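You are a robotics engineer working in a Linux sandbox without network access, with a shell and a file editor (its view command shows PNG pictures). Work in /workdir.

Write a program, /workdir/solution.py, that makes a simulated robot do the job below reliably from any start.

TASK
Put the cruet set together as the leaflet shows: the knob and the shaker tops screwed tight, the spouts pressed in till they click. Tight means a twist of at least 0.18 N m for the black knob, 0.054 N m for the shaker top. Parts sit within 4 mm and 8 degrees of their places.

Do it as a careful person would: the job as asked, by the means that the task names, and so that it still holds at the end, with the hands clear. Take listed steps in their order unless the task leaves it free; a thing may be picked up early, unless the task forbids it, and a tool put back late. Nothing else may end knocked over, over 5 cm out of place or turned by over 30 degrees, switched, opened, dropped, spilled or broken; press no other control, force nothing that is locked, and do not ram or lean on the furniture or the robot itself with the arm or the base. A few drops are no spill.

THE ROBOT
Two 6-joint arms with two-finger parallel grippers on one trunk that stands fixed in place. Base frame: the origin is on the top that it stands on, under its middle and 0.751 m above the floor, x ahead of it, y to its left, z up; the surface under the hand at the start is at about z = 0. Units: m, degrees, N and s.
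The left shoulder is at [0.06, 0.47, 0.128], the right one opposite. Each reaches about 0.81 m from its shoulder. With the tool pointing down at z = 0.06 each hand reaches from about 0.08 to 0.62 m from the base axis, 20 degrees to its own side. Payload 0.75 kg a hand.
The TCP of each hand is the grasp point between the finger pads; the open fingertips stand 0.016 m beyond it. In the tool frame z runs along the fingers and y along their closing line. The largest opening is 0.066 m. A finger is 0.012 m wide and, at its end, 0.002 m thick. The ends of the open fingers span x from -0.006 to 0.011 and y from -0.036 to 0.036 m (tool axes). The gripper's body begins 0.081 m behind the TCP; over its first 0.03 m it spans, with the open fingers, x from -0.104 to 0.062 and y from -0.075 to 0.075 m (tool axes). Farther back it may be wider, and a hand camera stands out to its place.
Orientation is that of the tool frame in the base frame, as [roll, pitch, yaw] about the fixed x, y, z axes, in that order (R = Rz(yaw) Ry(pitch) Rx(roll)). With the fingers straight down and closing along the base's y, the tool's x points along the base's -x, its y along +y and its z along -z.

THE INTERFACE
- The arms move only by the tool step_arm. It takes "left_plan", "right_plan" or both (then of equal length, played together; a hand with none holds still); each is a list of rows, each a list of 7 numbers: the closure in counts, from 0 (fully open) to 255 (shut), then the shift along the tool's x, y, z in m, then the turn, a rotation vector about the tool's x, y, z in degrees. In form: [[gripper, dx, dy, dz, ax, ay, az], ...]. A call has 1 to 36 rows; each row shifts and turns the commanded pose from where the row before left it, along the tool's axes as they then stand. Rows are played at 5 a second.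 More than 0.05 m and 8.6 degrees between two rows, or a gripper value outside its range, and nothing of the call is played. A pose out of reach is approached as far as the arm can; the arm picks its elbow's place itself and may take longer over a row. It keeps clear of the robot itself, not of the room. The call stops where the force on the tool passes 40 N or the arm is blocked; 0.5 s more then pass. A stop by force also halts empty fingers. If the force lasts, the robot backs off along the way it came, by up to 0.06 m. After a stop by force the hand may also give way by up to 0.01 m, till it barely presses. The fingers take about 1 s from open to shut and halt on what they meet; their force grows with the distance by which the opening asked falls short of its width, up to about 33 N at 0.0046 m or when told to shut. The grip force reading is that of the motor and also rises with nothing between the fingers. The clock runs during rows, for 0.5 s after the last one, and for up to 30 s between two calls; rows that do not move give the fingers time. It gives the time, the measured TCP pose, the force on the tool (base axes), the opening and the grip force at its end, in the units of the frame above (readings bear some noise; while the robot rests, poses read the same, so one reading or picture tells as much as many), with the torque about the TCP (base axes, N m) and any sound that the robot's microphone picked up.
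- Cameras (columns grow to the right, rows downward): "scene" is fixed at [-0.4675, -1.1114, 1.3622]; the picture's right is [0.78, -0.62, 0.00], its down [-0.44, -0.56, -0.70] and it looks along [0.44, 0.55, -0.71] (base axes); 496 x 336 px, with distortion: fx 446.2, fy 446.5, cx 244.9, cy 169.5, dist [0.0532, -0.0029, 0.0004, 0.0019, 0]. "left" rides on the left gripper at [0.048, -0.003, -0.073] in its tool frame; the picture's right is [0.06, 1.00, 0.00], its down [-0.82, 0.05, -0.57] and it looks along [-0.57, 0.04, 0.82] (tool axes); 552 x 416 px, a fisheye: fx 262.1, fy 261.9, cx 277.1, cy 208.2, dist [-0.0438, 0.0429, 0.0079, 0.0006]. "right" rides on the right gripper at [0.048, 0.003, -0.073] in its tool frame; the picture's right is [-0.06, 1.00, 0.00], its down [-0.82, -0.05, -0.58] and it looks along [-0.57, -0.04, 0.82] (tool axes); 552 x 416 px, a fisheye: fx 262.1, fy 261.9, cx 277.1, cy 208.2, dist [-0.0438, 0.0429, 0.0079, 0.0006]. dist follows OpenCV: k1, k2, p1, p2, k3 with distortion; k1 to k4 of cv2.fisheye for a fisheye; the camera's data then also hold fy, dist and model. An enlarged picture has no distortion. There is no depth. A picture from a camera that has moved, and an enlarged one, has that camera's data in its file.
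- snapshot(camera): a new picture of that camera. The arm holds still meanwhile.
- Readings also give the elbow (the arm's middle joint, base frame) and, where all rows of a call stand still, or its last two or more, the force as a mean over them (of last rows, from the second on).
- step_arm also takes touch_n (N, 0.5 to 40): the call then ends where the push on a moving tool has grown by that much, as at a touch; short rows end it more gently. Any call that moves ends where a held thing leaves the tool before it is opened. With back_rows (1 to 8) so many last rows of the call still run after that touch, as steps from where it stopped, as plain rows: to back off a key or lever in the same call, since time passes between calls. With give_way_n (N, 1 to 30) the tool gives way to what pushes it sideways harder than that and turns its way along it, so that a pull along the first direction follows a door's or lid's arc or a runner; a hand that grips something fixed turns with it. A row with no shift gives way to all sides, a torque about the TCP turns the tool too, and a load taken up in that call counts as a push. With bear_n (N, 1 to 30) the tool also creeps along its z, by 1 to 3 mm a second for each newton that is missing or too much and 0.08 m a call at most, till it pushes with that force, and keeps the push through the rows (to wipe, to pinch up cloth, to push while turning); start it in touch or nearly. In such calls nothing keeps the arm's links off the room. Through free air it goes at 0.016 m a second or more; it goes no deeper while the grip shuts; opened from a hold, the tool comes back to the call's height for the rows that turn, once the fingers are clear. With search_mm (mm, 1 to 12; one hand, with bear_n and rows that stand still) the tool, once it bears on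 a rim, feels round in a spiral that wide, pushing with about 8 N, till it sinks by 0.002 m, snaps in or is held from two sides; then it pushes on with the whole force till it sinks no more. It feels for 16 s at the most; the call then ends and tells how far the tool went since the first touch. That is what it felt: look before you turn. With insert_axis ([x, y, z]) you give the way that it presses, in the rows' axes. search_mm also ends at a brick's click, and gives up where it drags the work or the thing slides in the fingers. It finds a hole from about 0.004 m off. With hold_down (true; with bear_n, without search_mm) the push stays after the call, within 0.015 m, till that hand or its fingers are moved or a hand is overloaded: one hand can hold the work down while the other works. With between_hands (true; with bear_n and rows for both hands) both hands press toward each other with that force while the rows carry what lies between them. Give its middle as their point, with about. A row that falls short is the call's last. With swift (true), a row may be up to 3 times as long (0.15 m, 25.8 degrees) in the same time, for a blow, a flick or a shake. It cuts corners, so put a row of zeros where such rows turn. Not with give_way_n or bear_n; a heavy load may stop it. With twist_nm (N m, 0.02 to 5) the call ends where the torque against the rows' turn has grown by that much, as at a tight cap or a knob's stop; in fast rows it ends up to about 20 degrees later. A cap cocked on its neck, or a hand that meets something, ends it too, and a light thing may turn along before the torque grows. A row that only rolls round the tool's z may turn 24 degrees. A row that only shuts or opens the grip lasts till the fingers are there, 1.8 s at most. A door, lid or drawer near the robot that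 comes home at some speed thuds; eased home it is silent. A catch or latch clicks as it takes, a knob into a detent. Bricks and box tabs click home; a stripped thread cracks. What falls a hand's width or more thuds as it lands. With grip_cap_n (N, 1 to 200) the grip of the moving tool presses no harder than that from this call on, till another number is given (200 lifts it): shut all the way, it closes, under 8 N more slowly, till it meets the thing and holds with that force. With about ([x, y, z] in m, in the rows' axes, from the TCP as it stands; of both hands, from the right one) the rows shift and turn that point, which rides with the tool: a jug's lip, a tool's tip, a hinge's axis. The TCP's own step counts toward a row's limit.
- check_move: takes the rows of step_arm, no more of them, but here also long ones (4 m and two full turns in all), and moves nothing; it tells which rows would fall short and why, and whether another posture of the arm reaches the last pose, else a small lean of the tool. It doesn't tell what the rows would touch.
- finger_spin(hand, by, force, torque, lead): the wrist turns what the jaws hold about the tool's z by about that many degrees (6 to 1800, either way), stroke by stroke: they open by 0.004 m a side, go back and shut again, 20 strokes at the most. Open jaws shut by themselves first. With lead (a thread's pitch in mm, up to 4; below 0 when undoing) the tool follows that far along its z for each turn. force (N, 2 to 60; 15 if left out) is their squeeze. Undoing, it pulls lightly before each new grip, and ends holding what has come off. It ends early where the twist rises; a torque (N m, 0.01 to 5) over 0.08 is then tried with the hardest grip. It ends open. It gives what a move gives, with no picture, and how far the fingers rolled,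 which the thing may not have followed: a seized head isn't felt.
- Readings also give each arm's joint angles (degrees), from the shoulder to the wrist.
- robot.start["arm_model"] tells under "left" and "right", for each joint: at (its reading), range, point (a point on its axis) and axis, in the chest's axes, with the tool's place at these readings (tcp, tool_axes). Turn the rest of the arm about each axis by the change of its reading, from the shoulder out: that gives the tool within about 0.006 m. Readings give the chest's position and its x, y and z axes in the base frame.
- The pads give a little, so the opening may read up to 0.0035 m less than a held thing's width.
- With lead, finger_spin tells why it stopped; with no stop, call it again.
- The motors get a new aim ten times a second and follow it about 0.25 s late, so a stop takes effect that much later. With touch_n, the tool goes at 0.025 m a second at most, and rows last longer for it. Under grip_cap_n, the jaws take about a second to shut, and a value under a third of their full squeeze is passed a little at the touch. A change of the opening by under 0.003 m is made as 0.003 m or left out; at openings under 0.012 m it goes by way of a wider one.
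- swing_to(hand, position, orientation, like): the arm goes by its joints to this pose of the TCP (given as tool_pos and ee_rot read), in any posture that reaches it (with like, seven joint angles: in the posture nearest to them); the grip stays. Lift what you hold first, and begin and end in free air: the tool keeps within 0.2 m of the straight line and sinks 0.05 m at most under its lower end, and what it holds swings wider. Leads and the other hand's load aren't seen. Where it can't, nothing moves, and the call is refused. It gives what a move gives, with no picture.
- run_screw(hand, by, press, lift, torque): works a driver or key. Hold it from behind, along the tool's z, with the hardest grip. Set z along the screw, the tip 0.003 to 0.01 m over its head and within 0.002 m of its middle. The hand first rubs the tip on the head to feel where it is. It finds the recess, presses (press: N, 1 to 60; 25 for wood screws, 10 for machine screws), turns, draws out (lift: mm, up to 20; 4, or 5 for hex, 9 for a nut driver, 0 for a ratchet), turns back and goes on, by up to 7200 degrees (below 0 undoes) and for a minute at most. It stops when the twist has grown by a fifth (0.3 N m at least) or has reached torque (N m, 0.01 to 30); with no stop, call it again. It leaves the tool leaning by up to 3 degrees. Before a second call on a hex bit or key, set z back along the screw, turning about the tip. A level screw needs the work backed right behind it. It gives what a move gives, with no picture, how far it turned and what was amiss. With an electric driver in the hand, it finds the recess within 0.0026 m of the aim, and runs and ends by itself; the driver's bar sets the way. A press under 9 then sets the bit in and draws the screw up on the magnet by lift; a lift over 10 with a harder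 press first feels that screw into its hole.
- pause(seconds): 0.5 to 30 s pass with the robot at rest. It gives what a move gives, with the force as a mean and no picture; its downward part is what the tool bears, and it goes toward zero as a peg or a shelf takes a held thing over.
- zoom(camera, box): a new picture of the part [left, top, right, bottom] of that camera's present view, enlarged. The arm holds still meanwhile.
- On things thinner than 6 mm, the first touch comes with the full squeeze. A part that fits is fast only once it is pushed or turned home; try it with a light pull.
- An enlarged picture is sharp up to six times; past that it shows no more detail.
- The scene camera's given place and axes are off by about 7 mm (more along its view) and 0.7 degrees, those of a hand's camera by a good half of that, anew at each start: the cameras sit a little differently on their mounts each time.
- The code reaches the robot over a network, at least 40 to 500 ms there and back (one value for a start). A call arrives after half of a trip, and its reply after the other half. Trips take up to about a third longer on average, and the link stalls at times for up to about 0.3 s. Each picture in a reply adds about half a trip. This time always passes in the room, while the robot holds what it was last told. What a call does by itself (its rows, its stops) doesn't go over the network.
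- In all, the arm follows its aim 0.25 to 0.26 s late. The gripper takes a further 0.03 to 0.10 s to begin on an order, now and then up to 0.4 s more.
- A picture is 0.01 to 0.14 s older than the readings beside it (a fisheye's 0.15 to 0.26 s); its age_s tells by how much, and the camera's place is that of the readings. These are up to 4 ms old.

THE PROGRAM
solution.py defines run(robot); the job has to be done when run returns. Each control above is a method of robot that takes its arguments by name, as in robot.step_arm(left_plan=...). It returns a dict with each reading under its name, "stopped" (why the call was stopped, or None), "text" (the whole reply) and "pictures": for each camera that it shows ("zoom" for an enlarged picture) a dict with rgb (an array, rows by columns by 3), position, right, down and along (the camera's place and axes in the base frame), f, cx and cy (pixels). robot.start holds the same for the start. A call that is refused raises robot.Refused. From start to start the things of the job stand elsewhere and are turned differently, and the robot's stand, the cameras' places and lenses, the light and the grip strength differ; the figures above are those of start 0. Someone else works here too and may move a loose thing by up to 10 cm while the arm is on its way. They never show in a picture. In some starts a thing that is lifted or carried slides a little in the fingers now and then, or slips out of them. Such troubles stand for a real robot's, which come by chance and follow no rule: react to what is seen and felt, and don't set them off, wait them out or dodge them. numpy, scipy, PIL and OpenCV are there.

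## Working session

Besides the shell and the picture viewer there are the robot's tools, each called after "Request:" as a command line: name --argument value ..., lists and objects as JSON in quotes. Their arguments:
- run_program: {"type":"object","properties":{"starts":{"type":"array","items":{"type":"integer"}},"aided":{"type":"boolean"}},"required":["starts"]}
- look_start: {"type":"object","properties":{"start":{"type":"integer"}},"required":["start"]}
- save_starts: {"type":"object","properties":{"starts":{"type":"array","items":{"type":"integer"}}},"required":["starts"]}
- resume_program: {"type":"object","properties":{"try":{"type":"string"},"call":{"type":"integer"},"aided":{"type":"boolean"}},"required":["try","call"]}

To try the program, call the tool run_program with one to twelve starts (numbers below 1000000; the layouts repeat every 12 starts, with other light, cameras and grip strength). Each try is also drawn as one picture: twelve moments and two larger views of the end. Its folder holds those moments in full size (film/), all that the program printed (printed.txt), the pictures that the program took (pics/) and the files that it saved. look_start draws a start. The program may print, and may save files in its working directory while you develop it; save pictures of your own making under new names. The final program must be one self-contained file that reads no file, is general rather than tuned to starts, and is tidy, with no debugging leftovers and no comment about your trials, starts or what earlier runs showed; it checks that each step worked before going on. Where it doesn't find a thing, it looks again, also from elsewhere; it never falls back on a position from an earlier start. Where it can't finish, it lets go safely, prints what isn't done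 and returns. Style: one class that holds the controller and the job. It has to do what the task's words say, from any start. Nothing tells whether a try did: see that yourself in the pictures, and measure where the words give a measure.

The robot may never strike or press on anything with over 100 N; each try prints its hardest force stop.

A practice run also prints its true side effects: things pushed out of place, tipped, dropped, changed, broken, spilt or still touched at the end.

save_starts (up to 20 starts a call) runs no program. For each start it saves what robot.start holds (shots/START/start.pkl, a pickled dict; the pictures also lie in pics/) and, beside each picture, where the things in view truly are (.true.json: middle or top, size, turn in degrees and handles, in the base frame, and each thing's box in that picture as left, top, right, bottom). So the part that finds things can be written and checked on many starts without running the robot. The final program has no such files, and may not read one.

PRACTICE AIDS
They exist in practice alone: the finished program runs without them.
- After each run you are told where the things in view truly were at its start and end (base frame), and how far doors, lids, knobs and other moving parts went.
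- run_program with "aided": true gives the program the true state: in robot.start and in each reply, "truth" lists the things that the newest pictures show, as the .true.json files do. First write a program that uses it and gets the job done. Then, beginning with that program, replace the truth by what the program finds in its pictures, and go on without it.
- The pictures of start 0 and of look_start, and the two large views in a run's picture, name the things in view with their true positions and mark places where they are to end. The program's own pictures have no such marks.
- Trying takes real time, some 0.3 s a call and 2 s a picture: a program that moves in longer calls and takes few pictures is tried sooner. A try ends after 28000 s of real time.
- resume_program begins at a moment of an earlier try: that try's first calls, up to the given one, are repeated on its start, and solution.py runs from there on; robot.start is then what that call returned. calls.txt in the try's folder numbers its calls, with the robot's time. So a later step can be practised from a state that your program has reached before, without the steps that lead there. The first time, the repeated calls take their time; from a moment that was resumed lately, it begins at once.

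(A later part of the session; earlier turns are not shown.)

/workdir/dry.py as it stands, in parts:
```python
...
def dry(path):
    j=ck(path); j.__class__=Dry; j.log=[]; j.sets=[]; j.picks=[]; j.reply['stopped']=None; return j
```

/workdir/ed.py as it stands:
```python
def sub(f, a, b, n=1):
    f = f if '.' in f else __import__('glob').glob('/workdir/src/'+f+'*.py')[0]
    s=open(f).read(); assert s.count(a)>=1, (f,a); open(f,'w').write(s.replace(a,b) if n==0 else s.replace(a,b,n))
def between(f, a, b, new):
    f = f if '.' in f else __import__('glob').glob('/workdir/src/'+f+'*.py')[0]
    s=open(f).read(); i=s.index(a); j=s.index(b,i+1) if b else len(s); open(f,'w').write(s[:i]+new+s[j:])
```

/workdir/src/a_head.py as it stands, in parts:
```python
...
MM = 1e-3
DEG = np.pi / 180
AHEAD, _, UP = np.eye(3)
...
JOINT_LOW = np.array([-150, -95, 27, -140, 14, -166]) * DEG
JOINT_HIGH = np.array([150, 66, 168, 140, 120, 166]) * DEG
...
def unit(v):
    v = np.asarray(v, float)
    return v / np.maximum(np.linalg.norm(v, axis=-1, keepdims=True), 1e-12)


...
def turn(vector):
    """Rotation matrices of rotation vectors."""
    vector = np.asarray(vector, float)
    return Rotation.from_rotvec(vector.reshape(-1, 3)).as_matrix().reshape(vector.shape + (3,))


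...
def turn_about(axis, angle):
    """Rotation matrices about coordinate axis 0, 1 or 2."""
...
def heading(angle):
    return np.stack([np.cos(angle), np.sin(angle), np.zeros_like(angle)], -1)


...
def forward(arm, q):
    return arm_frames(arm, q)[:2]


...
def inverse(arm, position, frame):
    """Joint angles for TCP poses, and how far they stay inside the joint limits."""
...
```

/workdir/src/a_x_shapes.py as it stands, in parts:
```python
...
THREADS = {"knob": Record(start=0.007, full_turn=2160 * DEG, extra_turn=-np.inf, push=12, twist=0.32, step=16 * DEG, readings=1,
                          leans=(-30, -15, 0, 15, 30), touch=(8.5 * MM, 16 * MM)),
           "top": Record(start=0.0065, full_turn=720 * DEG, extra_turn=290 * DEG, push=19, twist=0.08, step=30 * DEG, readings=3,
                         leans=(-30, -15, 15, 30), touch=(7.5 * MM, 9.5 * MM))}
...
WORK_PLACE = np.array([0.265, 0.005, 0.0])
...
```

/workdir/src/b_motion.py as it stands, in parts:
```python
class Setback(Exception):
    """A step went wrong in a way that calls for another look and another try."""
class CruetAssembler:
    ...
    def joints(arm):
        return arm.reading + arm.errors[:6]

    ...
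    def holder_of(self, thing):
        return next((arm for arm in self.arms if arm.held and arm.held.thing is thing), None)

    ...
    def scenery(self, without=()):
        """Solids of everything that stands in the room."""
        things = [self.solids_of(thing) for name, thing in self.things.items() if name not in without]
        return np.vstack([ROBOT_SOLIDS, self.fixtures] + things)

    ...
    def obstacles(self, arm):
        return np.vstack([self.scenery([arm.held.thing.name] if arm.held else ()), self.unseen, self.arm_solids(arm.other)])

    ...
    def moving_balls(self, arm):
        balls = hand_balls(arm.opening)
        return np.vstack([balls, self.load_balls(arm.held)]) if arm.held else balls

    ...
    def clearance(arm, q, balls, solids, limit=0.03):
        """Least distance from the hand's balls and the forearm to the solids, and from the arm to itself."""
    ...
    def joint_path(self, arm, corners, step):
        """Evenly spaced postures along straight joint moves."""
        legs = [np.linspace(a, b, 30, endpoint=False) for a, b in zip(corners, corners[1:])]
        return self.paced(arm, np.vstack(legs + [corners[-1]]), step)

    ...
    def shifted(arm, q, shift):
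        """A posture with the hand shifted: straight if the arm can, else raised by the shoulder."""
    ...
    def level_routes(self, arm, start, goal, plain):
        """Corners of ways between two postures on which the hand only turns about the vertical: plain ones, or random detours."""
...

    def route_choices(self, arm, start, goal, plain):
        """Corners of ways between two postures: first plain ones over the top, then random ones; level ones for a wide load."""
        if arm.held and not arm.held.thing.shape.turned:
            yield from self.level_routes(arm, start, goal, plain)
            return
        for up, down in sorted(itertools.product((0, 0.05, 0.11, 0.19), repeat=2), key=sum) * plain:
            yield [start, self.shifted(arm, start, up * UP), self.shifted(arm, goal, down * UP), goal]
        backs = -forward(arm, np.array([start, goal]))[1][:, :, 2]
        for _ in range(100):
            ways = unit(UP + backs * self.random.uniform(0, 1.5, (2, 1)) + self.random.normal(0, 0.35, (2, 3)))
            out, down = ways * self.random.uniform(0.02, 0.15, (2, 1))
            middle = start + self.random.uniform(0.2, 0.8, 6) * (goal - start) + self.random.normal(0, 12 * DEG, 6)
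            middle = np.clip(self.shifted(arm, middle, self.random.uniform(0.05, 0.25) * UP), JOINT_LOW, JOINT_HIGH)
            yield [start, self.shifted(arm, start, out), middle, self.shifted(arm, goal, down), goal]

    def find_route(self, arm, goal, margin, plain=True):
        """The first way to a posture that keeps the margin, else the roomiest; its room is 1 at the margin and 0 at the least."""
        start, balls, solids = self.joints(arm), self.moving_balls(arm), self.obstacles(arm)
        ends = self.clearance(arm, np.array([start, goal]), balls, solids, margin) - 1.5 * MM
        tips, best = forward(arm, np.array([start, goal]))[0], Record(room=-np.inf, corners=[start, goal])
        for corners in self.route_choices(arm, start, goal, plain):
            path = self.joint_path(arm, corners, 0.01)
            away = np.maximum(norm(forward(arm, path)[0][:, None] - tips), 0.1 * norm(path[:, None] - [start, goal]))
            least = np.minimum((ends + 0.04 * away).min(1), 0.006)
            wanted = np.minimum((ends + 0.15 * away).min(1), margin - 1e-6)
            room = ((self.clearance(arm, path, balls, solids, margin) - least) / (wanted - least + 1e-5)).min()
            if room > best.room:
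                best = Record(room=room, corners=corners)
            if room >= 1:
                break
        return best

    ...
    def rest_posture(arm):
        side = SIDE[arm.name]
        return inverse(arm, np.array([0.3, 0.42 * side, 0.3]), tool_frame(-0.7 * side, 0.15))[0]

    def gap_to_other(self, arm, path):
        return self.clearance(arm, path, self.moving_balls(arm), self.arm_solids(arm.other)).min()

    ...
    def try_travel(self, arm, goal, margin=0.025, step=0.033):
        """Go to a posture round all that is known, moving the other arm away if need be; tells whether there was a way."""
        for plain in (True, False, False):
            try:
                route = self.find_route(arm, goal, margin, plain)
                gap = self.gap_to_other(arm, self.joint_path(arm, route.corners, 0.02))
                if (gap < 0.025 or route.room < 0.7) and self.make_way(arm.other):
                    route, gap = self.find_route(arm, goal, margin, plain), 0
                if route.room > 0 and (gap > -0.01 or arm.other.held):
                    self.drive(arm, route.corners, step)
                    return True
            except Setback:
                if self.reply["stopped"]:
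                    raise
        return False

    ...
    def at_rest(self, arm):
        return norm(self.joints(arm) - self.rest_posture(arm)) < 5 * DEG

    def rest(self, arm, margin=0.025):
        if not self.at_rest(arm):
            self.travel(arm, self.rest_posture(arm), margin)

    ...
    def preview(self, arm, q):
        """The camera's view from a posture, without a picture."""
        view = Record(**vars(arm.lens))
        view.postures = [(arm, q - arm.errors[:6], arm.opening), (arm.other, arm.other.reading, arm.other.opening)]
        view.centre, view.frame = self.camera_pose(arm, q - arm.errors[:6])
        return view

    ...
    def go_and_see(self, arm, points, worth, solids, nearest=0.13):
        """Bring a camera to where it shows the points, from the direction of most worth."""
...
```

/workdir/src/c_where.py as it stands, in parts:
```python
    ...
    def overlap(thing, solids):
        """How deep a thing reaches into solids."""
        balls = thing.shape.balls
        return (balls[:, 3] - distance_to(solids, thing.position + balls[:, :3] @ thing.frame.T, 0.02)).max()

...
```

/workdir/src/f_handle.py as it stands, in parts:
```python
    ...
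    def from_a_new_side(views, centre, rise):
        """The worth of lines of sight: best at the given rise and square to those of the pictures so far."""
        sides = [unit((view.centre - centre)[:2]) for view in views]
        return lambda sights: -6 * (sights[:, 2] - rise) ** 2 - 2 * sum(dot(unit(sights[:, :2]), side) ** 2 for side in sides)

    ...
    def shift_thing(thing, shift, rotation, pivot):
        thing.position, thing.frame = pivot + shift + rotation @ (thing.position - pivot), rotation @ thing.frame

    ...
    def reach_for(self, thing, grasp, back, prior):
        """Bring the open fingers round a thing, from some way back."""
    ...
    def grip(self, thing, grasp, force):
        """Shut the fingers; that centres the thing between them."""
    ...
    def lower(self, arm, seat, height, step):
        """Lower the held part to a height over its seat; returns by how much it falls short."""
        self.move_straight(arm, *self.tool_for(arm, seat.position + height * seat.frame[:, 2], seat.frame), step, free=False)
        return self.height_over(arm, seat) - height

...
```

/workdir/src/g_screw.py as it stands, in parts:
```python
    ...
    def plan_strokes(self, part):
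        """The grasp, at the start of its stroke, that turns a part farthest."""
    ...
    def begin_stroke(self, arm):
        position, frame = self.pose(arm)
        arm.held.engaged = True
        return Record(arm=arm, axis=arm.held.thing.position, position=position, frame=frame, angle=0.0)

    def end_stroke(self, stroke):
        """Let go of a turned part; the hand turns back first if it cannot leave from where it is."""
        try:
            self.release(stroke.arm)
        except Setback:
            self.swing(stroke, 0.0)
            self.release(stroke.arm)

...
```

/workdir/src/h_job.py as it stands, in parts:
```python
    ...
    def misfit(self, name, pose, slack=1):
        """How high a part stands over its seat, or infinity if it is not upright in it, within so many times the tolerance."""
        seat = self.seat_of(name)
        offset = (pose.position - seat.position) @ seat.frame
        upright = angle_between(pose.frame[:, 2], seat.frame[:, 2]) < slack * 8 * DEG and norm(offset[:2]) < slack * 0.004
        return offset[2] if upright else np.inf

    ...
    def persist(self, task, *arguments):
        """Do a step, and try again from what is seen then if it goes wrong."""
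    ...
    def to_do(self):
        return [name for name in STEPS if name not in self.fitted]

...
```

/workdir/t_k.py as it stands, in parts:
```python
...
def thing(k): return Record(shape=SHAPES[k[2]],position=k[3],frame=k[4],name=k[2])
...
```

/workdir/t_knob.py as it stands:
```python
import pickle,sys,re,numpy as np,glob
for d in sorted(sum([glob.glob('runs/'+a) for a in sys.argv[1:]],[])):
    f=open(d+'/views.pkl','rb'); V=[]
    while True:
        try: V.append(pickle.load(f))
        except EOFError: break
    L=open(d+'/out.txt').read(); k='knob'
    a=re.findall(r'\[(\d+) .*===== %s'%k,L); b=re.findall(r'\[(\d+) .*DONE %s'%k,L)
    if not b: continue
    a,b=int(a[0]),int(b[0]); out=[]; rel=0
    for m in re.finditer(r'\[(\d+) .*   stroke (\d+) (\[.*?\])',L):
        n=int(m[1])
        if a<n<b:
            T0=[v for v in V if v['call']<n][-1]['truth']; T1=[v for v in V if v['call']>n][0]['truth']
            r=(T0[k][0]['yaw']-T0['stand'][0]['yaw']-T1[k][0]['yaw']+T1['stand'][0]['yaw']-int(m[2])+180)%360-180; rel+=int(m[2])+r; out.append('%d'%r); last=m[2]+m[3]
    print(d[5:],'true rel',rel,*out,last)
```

```bash
cd /workdir && cat src/e_grasp.py | sed -n 10,200p; cat dry.py; cat lib.py | head -40; ls runs/057_start81/*.pkl | head -8; sed -n 425,466p runs/059_start105/calls.txt | awk '{printf "%s:%s ", $1,$4}'
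```

```text
    def ease(self, arm, positions, frames, openings, shifts, solids, spare):
        """How well a hand can take poses and make the shifts from them: 1 at best, -inf without so much room to spare."""
        poses = positions + shifts
        q, slack = inverse(arm, poses, np.broadcast_to(frames, poses.shape + (3,)))
        slack = np.where((np.ptp(q, axis=0).max(-1) < 80 * DEG) & (frames[..., 2, 2] < 0.05), slack.min(0), -1)
        gap, openings = np.full(slack.shape, -1.0), np.broadcast_to(openings, slack.shape)
        for opening in np.unique(openings):
            tried = (slack > max(spare, 0) / MM * DEG) & (openings == opening)
            gap[tried] = 0.008
            for postures in q:
                if tried.any():
                    gap[tried] = np.minimum(gap[tried], self.clearance(arm, postures[tried], hand_balls(opening), solids, 0.008))
                    tried &= gap > spare
        return np.where(gap > spare, 1 - (1 - gap / 0.008) ** 2 - 0.5 * np.exp(-abs(slack) / (8 * DEG)), -np.inf)

    def work_solids(self, name):
        """What a hand has to keep clear of while it handles a thing; it may come a little closer to the ground."""
        solids = self.scenery([name])
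        solids[(solids[:, 2] < 0.006) & (solids[:, 12] > 0.1), 2] -= MM
        return solids

    def ease_at(self, arm, thing, goal, rise, grasps, yaws, play, spare=1.5 * MM):
        """The ease of each grasp, turned by each yaw round the thing's axis, with the thing at a goal."""
        spins = goal.frame @ turn_about(2, yaws)
        positions = goal.position + np.einsum("yij,gj->gyi", spins, [grasp.position for grasp in grasps])
        frames = spins @ np.array([grasp.frame for grasp in grasps])[:, None]
        back = -frames[..., 2] * np.array([grasp.retreat for grasp in grasps])[:, None, None]
        shifts = np.array([0 * back, back / 2, back, 0 * back + rise / 2 * UP, 0 * back + rise * UP])
        openings = np.minimum([[grasp.width + 2 * play] for grasp in grasps], FULL_OPENING)
        return self.ease(arm, positions, frames, openings, shifts, self.work_solids(thing.name), spare), positions, frames

    @staticmethod
    def liking(shape, grasp):
        """The worth of a grasp by itself. A spout is pressed by its nozzle, and the camera should see the dipper's stalk."""
        worth = min(grasp.touch / 0.012, 1) - (grasp.lean / 100) ** 2 - 6 * abs(grasp.height - shape.middle[2])
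        if shape.name == "spout" and grasp.height < NOZZLE_FOOT:
            worth -= 0.3 + 30 * (NOZZLE_FOOT - grasp.height)
        if shape.name == "dipper":
            worth -= 0.5 * np.exp(-((grasp.lean + 28) / 30) ** 2)
        return worth

    @staticmethod
    def carries_level(arm, thing, goal, rise, positions, frames):
        """For TCP poses on a wide thing: whether the arm can take it to a goal by the shorter turn without tilting it."""
        share = np.linspace(0, 1, 7)[:, None, None]
        spins = turn_about(2, share * turn_vector(goal.frame @ thing.frame.T)[2])
        places = thing.position + share[..., None] * (goal.position - thing.position) + max(rise, 0.03) * UP
        q, slack = inverse(arm, places + apply(spins, positions - thing.position), spins @ frames)
        return (slack.min(0) > 0) & (abs(np.diff(q, axis=0)).max((0, -1)) < 80 * DEG)

    def rank_grasps(self, arm, thing, goal=None, rise=0.0, room=AMPLE):
        """Grasps with which an arm can lower a thing to a goal and, given the room, take it where it is; the best first."""
        grasps, yaws = grasp_options(thing.shape), np.arange(24) * 15 * DEG
        merit = np.zeros((len(grasps), len(yaws)))
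        if room:
            merit, positions, frames = self.ease_at(arm, thing, thing, 0.025, grasps, yaws, *room)
            merit -= 1.2 * abs(frames[..., 2, 1])
            if goal and not thing.shape.turned:
                merit[~self.carries_level(arm, thing, goal, rise, positions, frames)] = -np.inf
            possible = np.flatnonzero(np.isfinite(merit).any(1))
            grasps, merit = [grasps[k] for k in possible], merit[possible]
        if goal and grasps:
            there = self.ease_at(arm, thing, goal, rise, grasps, yaws, RELEASE_PLAY)[0]
            merit += there.max(1, keepdims=True) if thing.shape.turned else there
        for grasp, row in zip(grasps, merit):
            grasp.arm, grasp.play = arm, (room or AMPLE)[0]
            grasp.merit = row.max() + self.liking(thing.shape, grasp) + self.whim()
        ranked = [spun(grasp, yaws[row.argmax()]) for grasp, row in zip(grasps, merit) if np.isfinite(grasp.merit)]
        return sorted(ranked, key=lambda grasp: -grasp.merit)

    @staticmethod
    def present_grasp(arm):
        """The grasp as the held thing really sits in it."""
        return Record(**{**vars(arm.grasp), "position": -arm.held.position @ arm.held.frame, "frame": arm.held.frame.T})

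    def plan_handover(self, thing, first, seconds):
        """A grasp for the other hand that fits beside the first one, and a pose in the air for passing the thing; or None."""
        giver, pairs = swept_balls(first, RELEASE_PLAY), []
        for second in seconds:
            taker, yaws = swept_balls(second, PICK_PLAY), np.arange(12) * 30 * DEG + np.arctan2(*first.frame[1::-1, 1])
            gaps = [(cdist(giver[:, :3], taker[:, :3] @ spin.T) - giver[:, 3:] - taker[:, 3]).min()
                    for spin in turn_about(2, yaws - np.arctan2(*second.frame[1::-1, 1]))]
            pairs += [(second.merit + 100 * min(gap, 0.012), spun(second, yaw - np.arctan2(*second.frame[1::-1, 1])))
                      for gap, yaw in zip(gaps, yaws) if gap > 0.005]
        places = self.random.uniform((0.17, -0.2, 0.14), (0.42, 0.2, 0.33), (3000, 3))
        frames, solids = Rotation.random(3000, random_state=self.random).as_matrix(), self.scenery([thing.name])
        for _, second in sorted(pairs, key=lambda pair: -pair[0])[:12]:
            postures, merit = [], -2 * places[:, 2]
            for grasp in (first, second):
                tools = frames @ grasp.frame
                back = np.array([0, grasp.retreat + STANDOFF])[:, None, None] * tools[:, :, 2]
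                q, slack = inverse(grasp.arm, places + frames @ grasp.position - back, np.array([tools] * 2))
                merit = merit + np.where(slack.min(0) > 6 * DEG, np.minimum(slack.min(0), 25 * DEG), -np.inf)
                postures.append(q)
            for k in np.argsort(-merit)[:min(np.isfinite(merit).sum(), 30)]:
                links = [self.arm_solids(grasp.arm, q[0, k])[len(HAND_SOLIDS):] for grasp, q in zip((first, second), postures)]
                if all(self.clearance(grasp.arm, q[:, k], hand_balls(FULL_OPENING), np.vstack([solids, other])).min() > 0.025
                       for grasp, q, other in zip((first, second), postures, links[::-1])):
                    return Record(grasp=second, posture=postures[0][0, k])
        return None

    def plan_release(self, arm, goal, rise):
        """The attitude in which the held thing can best be lowered to a goal, or None."""
        held, grasp = arm.held, self.present_grasp(arm)
        yaws = np.arange(72 if held.thing.shape.turned else 1) * 5 * DEG
        ease, positions, frames = (part[0] for part in self.ease_at(arm, held.thing, goal, rise, [grasp], yaws, RELEASE_PLAY, 0))
        ease -= 0.08 * norm(inverse(arm, positions, frames)[0] - self.joints(arm))
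        return goal.frame @ turn_about(2, yaws[ease.argmax()]) if np.isfinite(ease.max()) else None
from lib import *
class Dry(CruetAssembler):
    """kinematic stand-in: no robot, no pictures"""
    def sync(self, arm):
        if arm.held:
            p,f=self.pose(arm); arm.held.thing.position, arm.held.thing.frame = p+f@arm.held.position, f@arm.held.frame
    def follow(self, arm, path, free=True, push=0.0):
        for q in path:
            arm.reading=q-arm.errors[:6]; self.sync(arm)
            if arm.held: self.log.append((arm.held.thing.name, arm.held.thing.position.copy(), angle_between(arm.held.thing.frame[:,2],UP)/DEG))
    def anchor(self, arm): pass
    def call(self,*a,**k): return self.reply
    def set_opening(self, arm, width, **o):
        arm.closure=255 if width==0 else 10; arm.opening=arm.grasp.width-MM if width==0 else min(width,FULL_OPENING); return True
    def look_again(self,*a): pass
    def check_grip(self,*a): pass
    def locate(self,name): return self.things[name]
    def report(self,s): self.sets.append(str(s))
    def pick(self,t,g): self.picks.append('%s %s l%d h%.0f'%(t.name,g.arm.name,g.lean,g.height/MM)); super().pick(t,g)
def dry(path):
    j=ck(path); j.__class__=Dry; j.log=[]; j.sets=[]; j.picks=[]; j.reply['stopped']=None; return j
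# offline loader: builds the solution's namespace from src/
import os,glob
os.environ['OPENBLAS_NUM_THREADS']='1'
for _f in sorted(glob.glob('/workdir/src/*.py')): pass
exec(compile(''.join(open(f).read() for f in sorted(glob.glob('/workdir/src/[a-y]*.py'))),'/workdir/v/built.py','exec'))
open('/workdir/v/built.py','w').write(''.join(open(f).read() for f in sorted(glob.glob('/workdir/src/[a-y]*.py'))))
import pickle,sys,time,json
np.set_printoptions(precision=2,suppress=True,linewidth=190); cv2.setNumThreads(1)
def fake(start):
    return CruetAssembler(Record(start=pickle.load(open(f'/workdir/shots/{start}/start.pkl','rb'))))
def hcat(ims):
    h=max(i.shape[0] for i in ims); return np.hstack([np.pad(i,((0,h-i.shape[0]),(0,2),(0,0))) for i in ims])
def vcat(ims):
    w=max(i.shape[1] for i in ims); return np.vstack([np.pad(i,((0,2),(0,w-i.shape[1]),(0,0))) for i in ims])
def grid(ims,n): return vcat([hcat(ims[i:i+n]) for i in range(0,len(ims),n)])
def bright(rgb): return (255*(rgb[:,:,::-1]/255.)**.7).astype(np.uint8).copy()
def ck(path):
    j=CruetAssembler.__new__(CruetAssembler); j.__dict__.update(pickle.load(open(path,'rb')))
    j.__dict__.setdefault("views", [])
    for v in j.views: v.slack=scatter(.3)
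    for a in j.arms: a.lens.slack=scatter(1.5); a.__dict__.setdefault('push', 0.0); a.__dict__.setdefault('guard', GUARD_MARGIN); a.held and a.held.__dict__.setdefault('engaged',False)
    j.__dict__.setdefault('fitted', []); j.__dict__.setdefault('setbacks', 0); j.__dict__.setdefault('unseen', UNSEEN[:0]); j.fixtures=np.vstack(j.fixtures) if len(j.fixtures) else SURROUNDS; j.__dict__.setdefault('views', [])
    for t in j.things.values(): t.shape=SHAPES[t.shape.name]
    return j
def survey_ck(s): return ck(f'/workdir/sv/{s}.pkl')
NAMES={'cruet stand':'stand','holed rack':'rack','wooden stem':'stem','white collar':'collar','oil bottle':'oil','vinegar bottle':'vinegar','salt caster':'salt','pepper caster':'pepper','sugar caster':'sugar','mustard pot':'pot','blue liner':'liner','mustard lid':'lid','mustard dipper':'dipper','black knob':'knob','pouring spout':'spout','shaker top':'top'}
def draw(j,view,fit,size=220,solids=None,zoom=1.35,rad=None):
    sh=fit.shape; c=fit.position+fit.frame@sh.middle; ax=frame_along(c-view.centre); rad=rad or sh.reach*zoom
    m=np.linspace(-rad,rad,size); P=c+m[None,:,None]*ax[:,0]*-1+m[:,None,None]*ax[:,1]*-1
    im=bright(j.sample(view.rgb,project(view,P)))
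    p,t,w=(a[0] for a in outline(sh,((view.centre-fit.position)@fit.frame)[None])); p=fit.position+p[w>0]@fit.frame.T
    ok=j.unblocked(view,p,ROBOT_SOLIDS if solids is None else solids)
    l=(p-view.centre)@ax; uv=-l[:,:2]/l[:,2:]*norm(c-view.centre)/rad*(size-1)/2+(size-1)/2
    for q,o in zip(uv,ok): cv2.circle(im,tuple(np.round(q*16).astype(int).tolist()),12,(255,0,255) if o else (128,64,0),-1,cv2.LINE_AA,4)
    return im
def label(im,t): cv2.putText(im,t,(2,11),0,.38,(0,255,255),1); return im
def load_views(j, d, lo=1, hi=10**6):
    """views of a run (from views.pkl, or rebuilt from the wide pictures' json)"""
    arms={a.name:a for a in j.arms}; out=[]
    if os.path.exists(d+'/views.pkl'):
runs/057_start81/ck_0063_survey.pkl
runs/057_start81/ck_0085_stand.pkl
runs/057_start81/ck_0131_rack.pkl
runs/057_start81/ck_0171_stem.pkl
runs/057_start81/ck_0202_collar.pkl
runs/057_start81/ck_0329_knob.pkl
runs/057_start81/ck_0364_oil.pkl
runs/057_start81/ck_0399_vinegar.pkl
425:step_arm 426:step_arm 427:step_arm 428:zoom 429:step_arm 430:zoom 431:step_arm 432:zoom 433:step_arm 434:zoom 435:step_arm 436:zoom 437:step_arm 438:zoom 439:step_arm 440:zoom 441:step_arm 442:step_arm 443:zoom 444:step_arm 445:step_arm 446:step_arm 447:step_arm 448:step_arm 449:snapshot 450:step_arm 451:pause 452:step_arm 453:step_arm 454:zoom 455:step_arm 456:zoom 457:step_arm 458:pause 459:step_arm 460:zoom 461:step_arm 462:zoom 463:step_arm 464:pause 465:step_arm 466:snapshot 
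```

```bash
cd /workdir && cat > dry2.py <<'E'
from dry import *
import traceback
class Dry2(Dry):
    def locate_set(self): pass
    def sight_in(self, arm, seat):
        part=arm.held.thing; mouth = seat.position + seat.depth * seat.frame[:, 2]
        points = np.vstack([mouth + 0.012 * heading(np.arange(6) * np.pi / 3) + height * UP for height in (-0.004, 0.022)])
        v=[self.preview(arm,self.joints(arm))]
        if not self.go_and_see(arm.other, points, self.from_a_new_side(v, mouth, 0.3), self.scenery([part.name, seat.carrier.name]), 0.2): raise Setback('no view')
    def see_in_seat(self, part): return self.misfit(part.name, part) if part.shape.name not in THREADS or self.misfit(part.name, part)>.0095 else 0.0
    def press_in(self, part, seat): self.lower(self.holder_of(part), seat, 0, .01); return True
    def screw_tight(self, part, *a):
        part.frame=np.eye(3); grasp=self.plan_strokes(part); arm=grasp.arm; self.rest(arm.other); self.reach_for(part,grasp,grasp.retreat,None)
        self.grip(part,grasp,1); s=self.begin_stroke(arm); self.swing(s,grasp.stroke*self.random.uniform(.2,1)); self.end_stroke(s)
    def swing(self, stroke, angle, push=0., wobble=0.): super().swing(stroke, angle); return 0
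    def report(self,s): self.sets.append('%s: %s @%s'%(self.to_do()[:1],s,'>'.join(f.name for f in traceback.extract_tb(s.__traceback__)[-3:]))); self.on_report(s)
    def on_report(self,s): pass
def dry2(path,xy=None,yaw=0):
    j=dry(path); j.__class__=Dry2
    if xy is not None:
        s=j.things['stand']; o=s.position.copy(); R=turn_about(2,yaw*DEG)@s.frame.T
        for n in ['stand']+j.fitted: j.shift_thing(j.things[n],np.r_[xy,o[2]]-o,R,o)
        for a in j.arms: a.reading=j.rest_posture(a)-a.errors[:6]
    return j
E
cat > t_105.py <<'E'
from dry2 import *
for xy,yaw in (((.261,-.03),-5),((.258,-.033),-5),((.264,-.028),-5),((.261,-.036),-5)):
    j=dry2('runs/057_start81/ck_0329_knob.pkl',xy,yaw); t=time.time()
    try: j.persist(j.fit_part,'oil')
    except Setback as e: print('FAIL')
    print(xy,j.picks,j.sets,'%.0fs'%(time.time()-t))
E
python3 t_105.py
```

```text
(0.261, -0.03) ['oil right l0 h52'] [] 3s
(0.258, -0.033) ['oil right l0 h52'] [] 2s
(0.264, -0.028) ['oil right l0 h52'] [] 2s
(0.261, -0.036) ['oil right l0 h52'] [] 2s
```

```bash
cd /workdir && cat > t_dry.py <<'E'
from dry2 import *
cks=sorted(glob.glob('runs/05[357]_start*/ck_*_knob.pkl')); wide=float(os.environ.get('W',10)); only=os.environ.get('P')
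for seed in map(int,sys.argv[1:]):
    r=np.random.default_rng(seed); c=cks[seed%len(cks)]; xy=WORK_PLACE[:2]+r.uniform((-.017,-.04),(.017,.035)); yaw=r.uniform(-wide,3)
    j=dry2(c,xy,yaw); j.random=r; t=time.time(); res='ok'
    s=j.things['stand']
    if j.overlap(s,j.scenery(['stand']+j.fitted)[1:])>0.004: print(seed,'skip',flush=True); continue
    try:
        for n in j.to_do():
            j.persist(j.fit_part,n)
            if n==only: break
    except Setback as e: res='FAIL'
    print(seed,c[5:16],(xy/MM).round(),round(yaw),res,'%.0fs'%(time.time()-t),*['\n    '+s for s in j.sets],flush=True)
E
(P=vinegar timeout 500 python3 t_dry.py $(seq 0 2 160) > v/d0.txt 2>&1 &) ; P=vinegar timeout 500 python3 t_dry.py $(seq 1 2 160) > v/d1.txt 2>&1; sleep 5; cat v/d0.txt v/d1.txt | grep -c ' ok '; cat v/d0.txt v/d1.txt | grep -B1 '^  ' | cut -c1-150 | head -40
```

```text
132
56 055_start57 [273. -34.] 3 ok 8s 
    ['vinegar']: no free way for the right arm @pick>reach_for>travel
--
68 057_start83 [264.  29.] -1 ok 6s 
    ['oil']: no free way for the right arm @line_up>carry>travel
--
92 053_start46 [268. -29.] -5 ok 13s 
    ['vinegar']: no free way for the right arm @pick>reach_for>travel 
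    ['vinegar']: no free way for the right arm @pick>reach_for>travel 
    ['vinegar']: no free way for the right arm @pick>reach_for>travel 
    ['vinegar']: no free way for the right arm @pick>reach_for>travel 
    ['vinegar']: no free way for the right arm @pick>reach_for>travel
--
138 053_start46 [267.  24.] -3 ok 7s 
    ['oil']: no free way for the right arm @line_up>carry>travel 
    ['oil']: no free way for the right arm @line_up>carry>travel
--
47 053_start47 [273.  22.] -4 ok 5s 
    ['oil']: no free way for the right arm @line_up>carry>travel
--
91 057_start83 [258.  33.] 1 ok 6s 
    ['oil']: no free way for the right arm @line_up>carry>travel
```

```bash
cd /workdir && cat > t_dry1.py <<'E'
from dry2 import *
cks=sorted(glob.glob('runs/05[357]_start*/ck_*_knob.pkl')); wide=float(os.environ.get('W',10)); only=os.environ.get('P')
class D(Dry2):
    def travel(self, arm, goal, margin=.025, step=.033):
        try: super().travel(arm, goal, margin, step)
        except Setback:
            balls,solids=self.moving_balls(arm),self.obstacles(arm); start=self.joints(arm)
            print('  start',start/DEG,'goal',goal/DEG,'tip',forward(arm,goal)[0]/MM,'z',forward(arm,goal)[1][:,2],'ends',self.clearance(arm,np.array([start,goal]),balls,solids)/MM,'self',self.clearance(arm,np.array([start,goal]),balls,solids[:1]+100)/MM,'other at rest',self.at_rest(arm.other), 'open',arm.opening)
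            for plain in (True,False):
                r=self.find_route(arm,goal,margin,plain); p=self.joint_path(arm,r.corners,.01); c=self.clearance(arm,p,balls,solids)/MM
                print('   room %.2f'%r.room,'gap %.3f'%self.gap_to_other(arm,p),len(c),c.argmin(),c[-16:].round(1))
            raise
for seed in map(int,sys.argv[1:]):
    r=np.random.default_rng(seed); c=cks[seed%len(cks)]; xy=WORK_PLACE[:2]+r.uniform((-.017,-.04),(.017,.035)); yaw=r.uniform(-wide,3)
    j=dry2(c,xy,yaw); j.random=r; j.__class__=D; print(seed)
    for n in j.to_do():
        j.persist(j.fit_part,n)
        if n==only: break
    print(j.picks)
E
P=vinegar python3 t_dry1.py 138 92 68 47 56
```

```text
138
  start [  11.64   17.09  105.9    43.75   77.6  -125.11] goal [ 81.42  53.09  35.28 -45.08  86.96  84.74] tip [287.13  93.05 126.24] z [ 0.71 -0.03 -0.71] ends [21.21  3.93] self [30. 30.] other at rest True open 0.043
   room -0.01 gap 0.030 122 121 [24.  23.1 19.9 19.7 17.5 16.3 15.7 14.  11.1 10.2  7.8  9.4  8.2  4.8  4.1  3.9]
   room -1.11 gap 0.030 116 99 [-6.8 -3.6  2.2  2.9  4.   6.   6.8  6.7  5.4  3.4  2.1  5.   5.7  3.1  3.5  3.9]
['oil right l45 h45', 'vinegar right l-15 h52']
92
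  start [65.02 47.93 34.45 -0.27 97.47 35.43] goal [36.58 13.5  94.57 15.57 72.51 84.37] tip [ 360.84 -182.05  117.04] z [-0.16  0.21 -0.97] ends [ 8.4  13.03] self [30. 30.] other at rest True open 0.052
   room -0.14 gap 0.030 61 5 [25.  21.3 18.1 15.8 13.7 12.  10.4  9.2  8.1  7.7  8.9 11.1 10.9 12.7 13.1 13. ]
   room -0.34 gap 0.030 67 4 [30.  30.  30.  30.  30.  30.  30.  28.3 23.6 19.  15.1 15.2 12.7 13.2 13.2 13. ]
  start [65.02 47.93 34.45 -0.27 97.47 35.43] goal [ 64.89  10.93 102.78 -32.81  68.32 -79.51] tip [ 318.02 -154.53  115.72] z [ 0.46 -0.19 -0.87] ends [ 8.4  15.96] self [30. 30.] other at rest True open 0.052
   room -0.11 gap 0.030 88 1 [30.  30.  30.  30.  28.4 27.4 27.3 26.7 26.5 21.5 14.8 11.7 11.7 14.9 15.4 16. ]
   room -0.12 gap 0.030 88 4 [18.  17.7 17.1 16.4 15.4 13.6 14.3 15.8 18.  14.7 12.4 10.6  9.4 11.1 14.4 16. ]
  start [65.02 47.93 34.45 -0.27 97.47 35.43] goal [ 63.7   10.6  102.11 -32.71  68.57  98.92] tip [ 325.58 -157.68  121.12] z [ 0.46 -0.19 -0.87] ends [ 8.4  17.91] self [30. 30.] other at rest True open 0.052
   room 0.02 gap 0.030 59 2 [30.  30.  30.  30.  30.  30.  30.  30.  30.  30.  24.2 19.2 16.1 17.1 17.9 17.9]
   room -0.35 gap 0.030 99 2 [30.  30.  30.  30.  30.  30.  30.  30.  29.7 20.8 12.   5.4  7.1 13.5 17.2 17.9]
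  start [65.02 47.93 34.45 -0.27 97.47 35.43] goal [  53.9     6.84   98.91  -14.51   67.43 -113.7 ] tip [ 337.86 -166.21  142.17] z [ 0.26 -0.03 -0.97] ends [ 8.4  18.13] self [30. 30.] other at rest True open 0.052
   room 0.06 gap 0.030 88 1 [30.  30.  30.  30.  30.  30.  30.  30.  30.  30.  30.  30.  29.1 22.1 19.  18.1]
   room 0.51 gap 0.030 142 1 [30.  30.  30.  30.  30.  30.  30.  30.  30.  30.  30.  30.  28.  21.4 18.9 18.1]
  start [65.02 47.93 34.45 -0.27 97.47 35.43] goal [ 63.7   10.06 101.3  -32.43  69.7   98.15] tip [ 325.58 -157.68  128.72] z [ 0.46 -0.19 -0.87] ends [ 8.4  16.67] self [30. 30.] other at rest True open 0.052
   room -0.47 gap 0.030 94 3 [30.  30.  30.  30.  30.  30.  30.  30.  30.  28.4 23.8 20.4 19.  18.1 17.5 16.7]
   room 0.06 gap 0.030 74 2 [29.  27.4 25.  22.3 19.8 15.6 12.1 12.  12.9 15.  13.7 13.4 14.3 16.1 16.8 16.7]
['oil right l0 h52', 'vinegar right l-15 h52', 'vinegar right l-30 h52', 'vinegar right l30 h60', 'vinegar right l-15 h99', 'vinegar right l30 h67', 'vinegar right l0 h101']
68
  start [  18.95   17.38  105.2    51.59   63.76 -111.28] goal [ 81.95  52.9   35.47 -45.02  86.3   84.07] tip [282.33  98.25 126.27] z [ 0.71 -0.02 -0.71] ends [12.35  3.93] self [30. 30.] other at rest True open 0.043
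   room 0.32 gap 0.030 135 133 [11.5 11.4 12.3 13.7 11.3 12.7 11.3  9.7  7.6  8.   5.3  7.6  6.7  4.4  3.9  3.9]
   room -0.52 gap 0.030 116 105 [9.7 8.3 7.4 3.3 1.8 1.2 2.2 3.1 6.2 6.7 4.4 7.  6.4 4.  3.8 3.9]
  start [ 18.97   9.69  95.5   46.63  75.19 -97.25] goal [ 81.95  52.9   35.47 -45.02  86.3   84.07] tip [282.33  98.25 126.27] z [ 0.71 -0.02 -0.71] ends [30.    3.93] self [30. 30.] other at rest True open 0.043
   room -0.72 gap 0.030 122 104 [-2.  -2.   3.   4.7  8.7  9.3  7.7  6.6  5.4  3.3  2.1  4.9  5.7  3.   3.5  3.9]
   room 0.91 gap 0.030 114 112 [30.  27.8 25.6 22.3 19.5 17.1 13.6 11.6  9.7  8.8  7.5  9.5  9.7  3.9  3.8  3.9]
  start [ 18.97   9.69  95.5   46.63  75.19 -97.25] goal [ 81.95  52.9   35.47 -45.02  86.3   84.07] tip [282.33  98.25 126.27] z [ 0.71 -0.02 -0.71] ends [30.    3.93] self [30. 30.] other at rest True open 0.043
   room -0.59 gap 0.030 99 82 [ 0.5  4.2  7.7  9.6 10.5 10.5  8.9  8.2  6.8  4.6  3.   5.8  6.1  3.4  3.6  3.9]
   room 0.16 gap 0.030 134 131 [18.1 16.  16.  18.1 14.4 11.5  8.8  7.6  5.3  6.   5.6  9.3  6.3  3.3  3.7  3.9]
['oil right l45 h45', 'oil right l45 h45', 'vinegar right l-15 h52']
47
  start [  18.98   18.02  104.15   50.57   64.94 -111.67] goal [ 80.75  53.03  35.28 -45.21  87.29  85.2 ] tip [294.35  90.23 126.42] z [ 0.71 -0.05 -0.71] ends [12.54  3.93] self [30. 30.] other at rest True open 0.043
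   room -0.69 gap 0.030 103 81 [22.2 21.6 18.3 17.4 15.1 14.  14.  13.1 10.3  9.4  7.3  9.   7.7  4.9  4.1  3.9]
   room -0.98 gap 0.030 126 120 [23.9 21.6 18.3 11.5  6.2  3.   3.   3.1  1.8 -0.  -0.1  3.   4.3  2.2  3.3  3.9]
['oil right l45 h45', 'vinegar right l-15 h52']
56
  start [ 65.57  45.99  38.32  -0.13  95.56 -47.19] goal [ 33.82   9.09  99.8  -15.87  71.61 -84.83] tip [ 414.27 -294.54  122.71] z [ 0.14 -0.22 -0.97] ends [ 8.33 15.24] self [30. 30.] other at rest True open 0.052
   room -0.20 gap 0.030 71 3 [30.  30.  30.  30.  30.  30.  30.  30.  30.  30.  30.  23.2 16.4 13.8 14.8 15.2]
   room -0.45 gap 0.030 71 3 [30.  30.  30.  30.  30.  30.  30.  30.  30.  30.  30.  22.9 16.9 14.5 15.  15.2]
['oil right l0 h52', 'vinegar right l-15 h52', 'vinegar right l0 h52']
```

```bash
cd /workdir && grep -n "find_route\|try_travel" src/*.py dev.py | cut -c1-130; python3 - <<'E'
from ed import *
sub('b_m','''    def find_route(self, arm, goal, margin, plain=True):''','''    def way_out(self, arm, q):
        """Postures that lead from a narrow place into the open, each by the short step that gains the most room."""
        way, balls, solids = [q], self.moving_balls(arm), self.obstacles(arm)
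        while len(way) < 16 and self.clearance(arm, way[-1], balls, solids) < 0.027:
            position, frame = forward(arm, way[-1])
            steps, turns = 0.012 * unit(self.random.normal(UP / 2, 1, (150, 3))), self.random.normal(0, DEG, (150, 3))
            options = np.clip(inverse(arm, position + steps, turn(turns) @ frame)[0], JOINT_LOW, JOINT_HIGH)
            gaps = self.clearance(arm, np.array([(way[-1] + options) / 2, options]), balls, solids)
            gain = gaps.sum(0) + 0.6 * forward(arm, options)[0][:, 2] - (abs(options - way[-1]).max(1) > 15 * DEG)
            way.append(options[gain.argmax()])
        return way

    def find_route(self, arm, goal, margin, manner="plain"):''')
between('b_m','    def route_choices(','        backs = ','''    def route_choices(self, arm, start, goal, manner):
        """Corners of ways between two postures: plain ones over the top, random ones, or ones that creep out and in.

        A wide load is kept level.
        """
        if arm.held and not arm.held.thing.shape.turned:
            yield from self.level_routes(arm, start, goal, manner == "plain")
            return
        if manner == "creeping":
            first, last = self.way_out(arm, start), self.way_out(arm, goal)[::-1]
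            yield from (first[:-1] + corners + last[1:] for corners in self.route_choices(arm, first[-1], last[0], "plain"))
            return
        if manner == "plain":
            for up, down in sorted(itertools.product((0, 0.05, 0.11, 0.19), repeat=2), key=sum):
                yield [start, self.shifted(arm, start, up * UP), self.shifted(arm, goal, down * UP), goal]
''')
sub('b_m','self.route_choices(arm, start, goal, plain):','self.route_choices(arm, start, goal, manner):')
sub('b_m','for plain in (True, False, False):','for manner in ("plain", "random", "random", "creeping", "creeping"):')
sub('b_m','goal, margin, plain)','goal, margin, manner)',0)
E
sed -i 's/for plain in (True,False)/for plain in ("plain","creeping")/' t_dry1.py; time P=vinegar python3 t_dry1.py 138 92 68 47 56 91; sed -n '/def go_and_see/,$p' src/b_motion.py
```

```text
src/b_motion.py:305:    def find_route(self, arm, goal, margin, plain=True):
src/b_motion.py:342:        route = self.find_route(arm, self.rest_posture(arm), 0.025)
src/b_motion.py:347:    def try_travel(self, arm, goal, margin=0.025, step=0.033):
src/b_motion.py:351:                route = self.find_route(arm, goal, margin, plain)
src/b_motion.py:354:                    route, gap = self.find_route(arm, goal, margin, plain), 0
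src/b_motion.py:364:        if not self.try_travel(arm, goal, margin, step):
src/b_motion.py:436:            if self.find_route(arm, goal, 0.02, plain).room > 0.5 * plain and self.try_travel(arm, goal, 0.02)
138
['oil right l45 h45', 'vinegar right l-15 h52']
92
['oil right l0 h52', 'vinegar right l-15 h52']
68
['oil right l45 h45', 'vinegar right l-15 h52']
47
['oil right l45 h45', 'vinegar right l-15 h52']
56
['oil right l0 h52', 'vinegar right l-15 h52']
91
['oil right l45 h45', 'vinegar right l-15 h52']
    def go_and_see(self, arm, points, worth, solids, nearest=0.13):
        """Bring a camera to where it shows the points, from the direction of most worth."""
        count, target = 2500, points.mean(0)
        rise = np.arcsin(self.random.uniform(0.1, 1, (count, 1)))
        sights = heading(self.random.uniform(0, 2 * np.pi, count)) * np.cos(rise) + UP * np.sin(rise)
        distances = nearest + self.random.exponential(0.05, count)
        aims = frame_along(np.array([-0.25, 0, 1]) + self.random.normal(0, 0.14, (count, 3)))
        frames = frame_along(-sights) @ turn_about(2, self.random.uniform(0, 2 * np.pi, count)) @ np.swapaxes(aims, 1, 2)
        q, slack = inverse(arm, target + sights * distances[:, None] - frames @ (arm.mount[0] + arm.errors[6:9]), frames)
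        merit = worth(sights) - 5 * distances - 0.12 * norm(q - self.joints(arm))
        order = [k for k in np.argsort(-merit) if slack[k] > 2 * DEG]
        balls, obstacles = self.moving_balls(arm), self.obstacles(arm)
        batches = (q[order[first:first + 60]] for first in range(0, len(order), 60))
        goals = (goal for batch in batches for goal in batch[self.clearance(arm, batch, balls, obstacles) > 0.02]
                 if self.unblocked(self.preview(arm, goal), points, solids).mean() > 0.8)
        for plain, goal in zip([True] * 12 + [False] * 2 + [True] * 12, goals):
            if self.find_route(arm, goal, 0.02, plain).room > 0.5 * plain and self.try_travel(arm, goal, 0.02):
                return True
        return False

real	0m38.477s
user	0m37.931s
sys	0m0.540s
```

```bash
cd /workdir && python3 - <<'E'
from ed import *
sub('b_m','''        for plain, goal in zip([True] * 12 + [False] * 2 + [True] * 12, goals):
            if self.find_route(arm, goal, 0.02, plain).room > 0.5 * plain and self.try_travel(arm, goal, 0.02):''','''        for manner, goal in zip(["plain"] * 12 + ["random", "random", "creeping"] + ["plain"] * 12, goals):
            if self.find_route(arm, goal, 0.02, manner).room > 0.5 * (manner == "plain") and self.try_travel(arm, goal, 0.02):''')
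E
for s in 73 74 76 78 81; do echo "# $s"; sed -n '/===== knob/,/DONE knob/p' runs/057_start$s/out.txt | grep -E 'stroke|screw_tight' | sed -E 's/ rot .*//; s/^\[[0-9]+ [0-9]+s c[0-9]+\] +//; s/screw_tight knob sup [0-9.]+ n [0-9]+//' | paste -sd' ' | sed 's/stroke /\n/g' | cut -c1-130; done; python3 t_knob.py '057_start7[3468]' | cut -c1-70
```

```text
# 73

60 [3] off [-1.3  1.7 -0.4] Fz 5.3 strokes left lean 0 h 28 touch 12 
325 
325 [3, 7, 6, 4] off [-0.7  0.4  0.8] Fz 5.4  d [-1.3  0.8 -1.7] 
325 [0, 5, 7, 2] off [-0.1  2.  -1.1] Fz -0.4  d [-0.4  2.  -0.3] 
325 [6, 7, 4, 2] off [-0.1  0.4 -0.9] Fz 8.2  d [-0.2  0.7 -0.4] 
325 [2, 3, 2, 4] off [ 1.3  1.  -1.3] Fz 5.0  d [0.9 0.7 0.1] 
325 [4, 3, 3, 6] off [-0.4  0.9 -1. ] Fz 1.0  d [-0.6  0.9 -0.2] 
325 [5, 5, 4, -2] off [0.4 0.7 0.5] Fz -0.9  d [ 0.5  0.8 -1. ] 
178 [5, 7, -3, 7, 1, 0, 4, 10, 39] off [-1.3  0.1 -0.7] Fz 14.6
# 74

160 [4] off [-2.1 -0.7 -0.7] Fz 0.0 strokes left lean 0 h 28 touch 12 
325 
325 [3, 2, 7, 2] off [ 0.8  0.6 -1.4] Fz -2.8  d [-0.   0.8 -0. ] 
325 [1, 1, 3, 1] off [-0.6  1.2 -1.4] Fz -1.0  d [-2.2  1.8  0.5] 
325 [3, 5, 2, 7] off [-1.   1.  -1.4] Fz 2.0  d [-1.4  1.2  0.1] 
325 [3, 3, 3, 4] off [ 0.8  1.1 -1.3] Fz -1.4  d [ 0.1  1.1 -0. ] 
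325 [1, 4, 3, 6] off [-1.1  0.3 -1.1] Fz 4.1  d [-1.4  0.3  0.1] 
315 [2, 7, 5, 5] off [-1.9  0.7 -1.5] Fz 2.0  d [-2.3  0.9  0.3] 
96 [-2, 2, 4, 2, 7, 9, 25, 42] off [-2.4 -0.1  2.2] Fz 11.8
# 76

55 [-5] off [ 0.5  0.7 -0.3] Fz -2.4 strokes right lean 0 h 19 touch 15 
325 
325 [0, 2, 5, 2] off [-0.8 -0.8 -1.2] Fz 2.3  d [-0.9 -0.8  0.4] 
325 [6, 5, 4, -1] off [-2.2 -0.5 -1.1] Fz 5.2  d [-2.2 -0.6 -0. ] 
325 [1, 4, 3, 5] off [ 3.5 -3.2 -1.1] Fz 1.3  d [ 3.1 -3.3 -0.3] 
325 [4, 3, 3, 4] off [ 0.2 -1.9 -1.3] Fz -1.1  d [ 0.4 -0.9  0.2] 
325 [3, 1, 5, 3] off [-0.5 -0.7 -1.3] Fz 8.9  d [-0.8 -1.4  0.4] 
325 [6, 6, 3, 3] off [ 0.2 -2.8 -1. ] Fz -1.6  d [ 0.2 -2.5  0.1] 
199 [4, 4, 5, 2, 1, 4, 4, 3, 15, 24, 37] off [-1.9 -1.4 -0.4] Fz 2.4
# 78

130 [0] off [-1.8  0.1 -0.4] Fz -1.2 strokes right lean 0 h 28 touch 12 
325 
325 [4, -1, 7, 3] off [ 0.5 -1.9 -1.1] Fz 1.6  d [ 0.7 -1.9  0.5] 
325 [2, 0, 5, 3] off [ 1.9 -2.5 -1.3] Fz 1.4  d [ 1.6 -2.5  0.1] 
325 [5, 2, 2, 0] off [ 3.1 -2.5 -1.1] Fz 4.5  d [ 2.9 -2.3 -0.1] 
325 [4, 1, 4, 4] off [ 5.  -3.6 -1.2] Fz 4.4  d [ 4.5 -3.5  0.2] 
325 [5, 4, 5, 6] off [ 2.  -1.3 -1.4] Fz -2.6  d [ 2.  -1.3  0.2] 
325 [7, 2, 5, 3] off [ 0.7 -1.8 -1.2] Fz -0.1  d [ 0.6 -1.5  0.4] 
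140 [1, 2, 5, 7, 4, 7, 4, 5, 15, 24, 40] off [ 1.1  0.7 -0.7] Fz 8.3
# 81

135 [2] off [-1.8 -0.6 -0.8] Fz -1.3 strokes right lean 0 h 28 touch 12 
325 
325 [3, 3, 2, -2] off [-0.8  0.3  1.5] Fz 0.7  d [ 0.1  2.  -2. ] 
325 [4, 1, 6, 1] off [-0.5 -1.2 -0.5] Fz 1.1  d [ 0.3  0.4 -0.7] 
325 [5, 3, 3, 3] off [ 0.5 -1.6 -1.3] Fz 8.6  d [ 0.1 -1.7 -0. ] 
325 [7, 2, 4, 5] off [ 0.6 -0.8 -1.1] Fz 0.1  d [ 0.3 -0.8  0.1] 
325 [2, 6, 7, 3] off [ 1.7 -1.2 -1. ] Fz 2.7  d [ 1.7 -1.  -0.3] 
325 [1, 2, 2, 4] off [ 2.  -1.6 -1.2] Fz 10.9  d [ 1.3 -1.6 -0. ] 
95 [5, 0, 2, 1, 3, 9, 28, 43] off [-0.1  0.2 -0.4] Fz 6.6
057_start73 true rel 2168.0 1 -1 -2 -1 -1 0 -13 -3 178[5, 7, -3, 7, 1,
057_start74 true rel 2169.0 0 -20 -1 0 -2 -1 -1 -2 96[-2, 2, 4, 2, 7, 
057_start76 true rel 2167.0 1 -2 -26 -7 2 -1 -1 -3 199[4, 4, 5, 2, 1, 
057_start78 true rel 2186.0 0 -1 -1 0 -29 -1 1 -3 140[1, 2, 5, 7, 4, 7
```

```bash
cd /workdir && (W=70 timeout 560 python3 t_dry.py $(seq 200 2 260) > v/d0.txt 2>&1 &) ; W=12 timeout 560 python3 t_dry.py $(seq 201 2 260) > v/d1.txt 2>&1; sleep 3; cat v/d0.txt v/d1.txt | cut -c1-150 | uniq -c | cut -c6-
```

```text
 1 200 057_start77 [270.  15.] -68 ok 41s
 1 202 057_start79 [260.  -2.] -10 ok 41s
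 1 204 skip
 1 206 057_start83 [277.  -6.] 3 ok 50s 
 1     ['liner']: the liner cannot be put in place as it was held @fit_part>put_in>fetch 
 1     ['liner']: the liner cannot be put in place as it was held @fit_part>put_in>fetch
 1 208 053_start47 [280.  16.] -55 ok 40s
 1 210 053_start49 [273.  16.] -40 ok 38s
 1 212 053_start51 [267. -13.] -35 ok 43s
 1 214 055_start53 [251.  -3.] -66 ok 39s
 1 216 055_start55 [279.  20.] -44 ok 37s
 1 218 057_start72 [281.  10.] -12 ok 43s
 1 220 057_start74 [278. -21.] -5 ok 37s
 1 222 057_start76 [261.  18.] -17 ok 37s
 1 224 057_start78 [266. -16.] -25 ok 34s 
 1     ['pepper']: 'pepper' @fit_part>find_part>locate
 1 226 057_start80 [271.  18.] -1 ok 35s
 1 228 057_start82 [270.  -1.] -33 ok 38s
 1 201 057_start78 [282.   5.] -5 ok 33s 
 1     ['pepper']: 'pepper' @fit_part>find_part>locate
 1 203 057_start80 [275.  -9.] -11 ok 40s
 1 205 057_start82 [279. -18.] 0 ok 41s
 1 207 053_start46 [257.   2.] 1 ok 41s
 1 209 053_start48 [258.   9.] -2 ok 44s
 1 211 053_start50 [263.  -7.] -9 ok 42s
 1 213 055_start52 [270.  18.] -6 ok 39s
 1 215 skip
 1 217 skip
 1 219 057_start73 [271. -13.] 0 ok 37s
 1 221 057_start75 [263. -15.] 2 ok 48s 
 1     ['spout 1']: the spout 1 cannot be put in place as it was held @fit_part>put_in>fetch
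 1 223 057_start77 [278.  -4.] -2 ok 46s 
 1     ['liner']: the liner cannot be put in place as it was held @fit_part>put_in>fetch 
 1     ['liner']: the liner cannot be put in place as it was held @fit_part>put_in>fetch
 1 225 057_start79 [268.  -3.] 3 ok 41s
 1 227 057_start81 [265.   2.] -9 ok 40s
 1 229 skip
 1 231 skip
 1 233 053_start49 [251.   8.] -10 ok 38s
 1 235 skip
```

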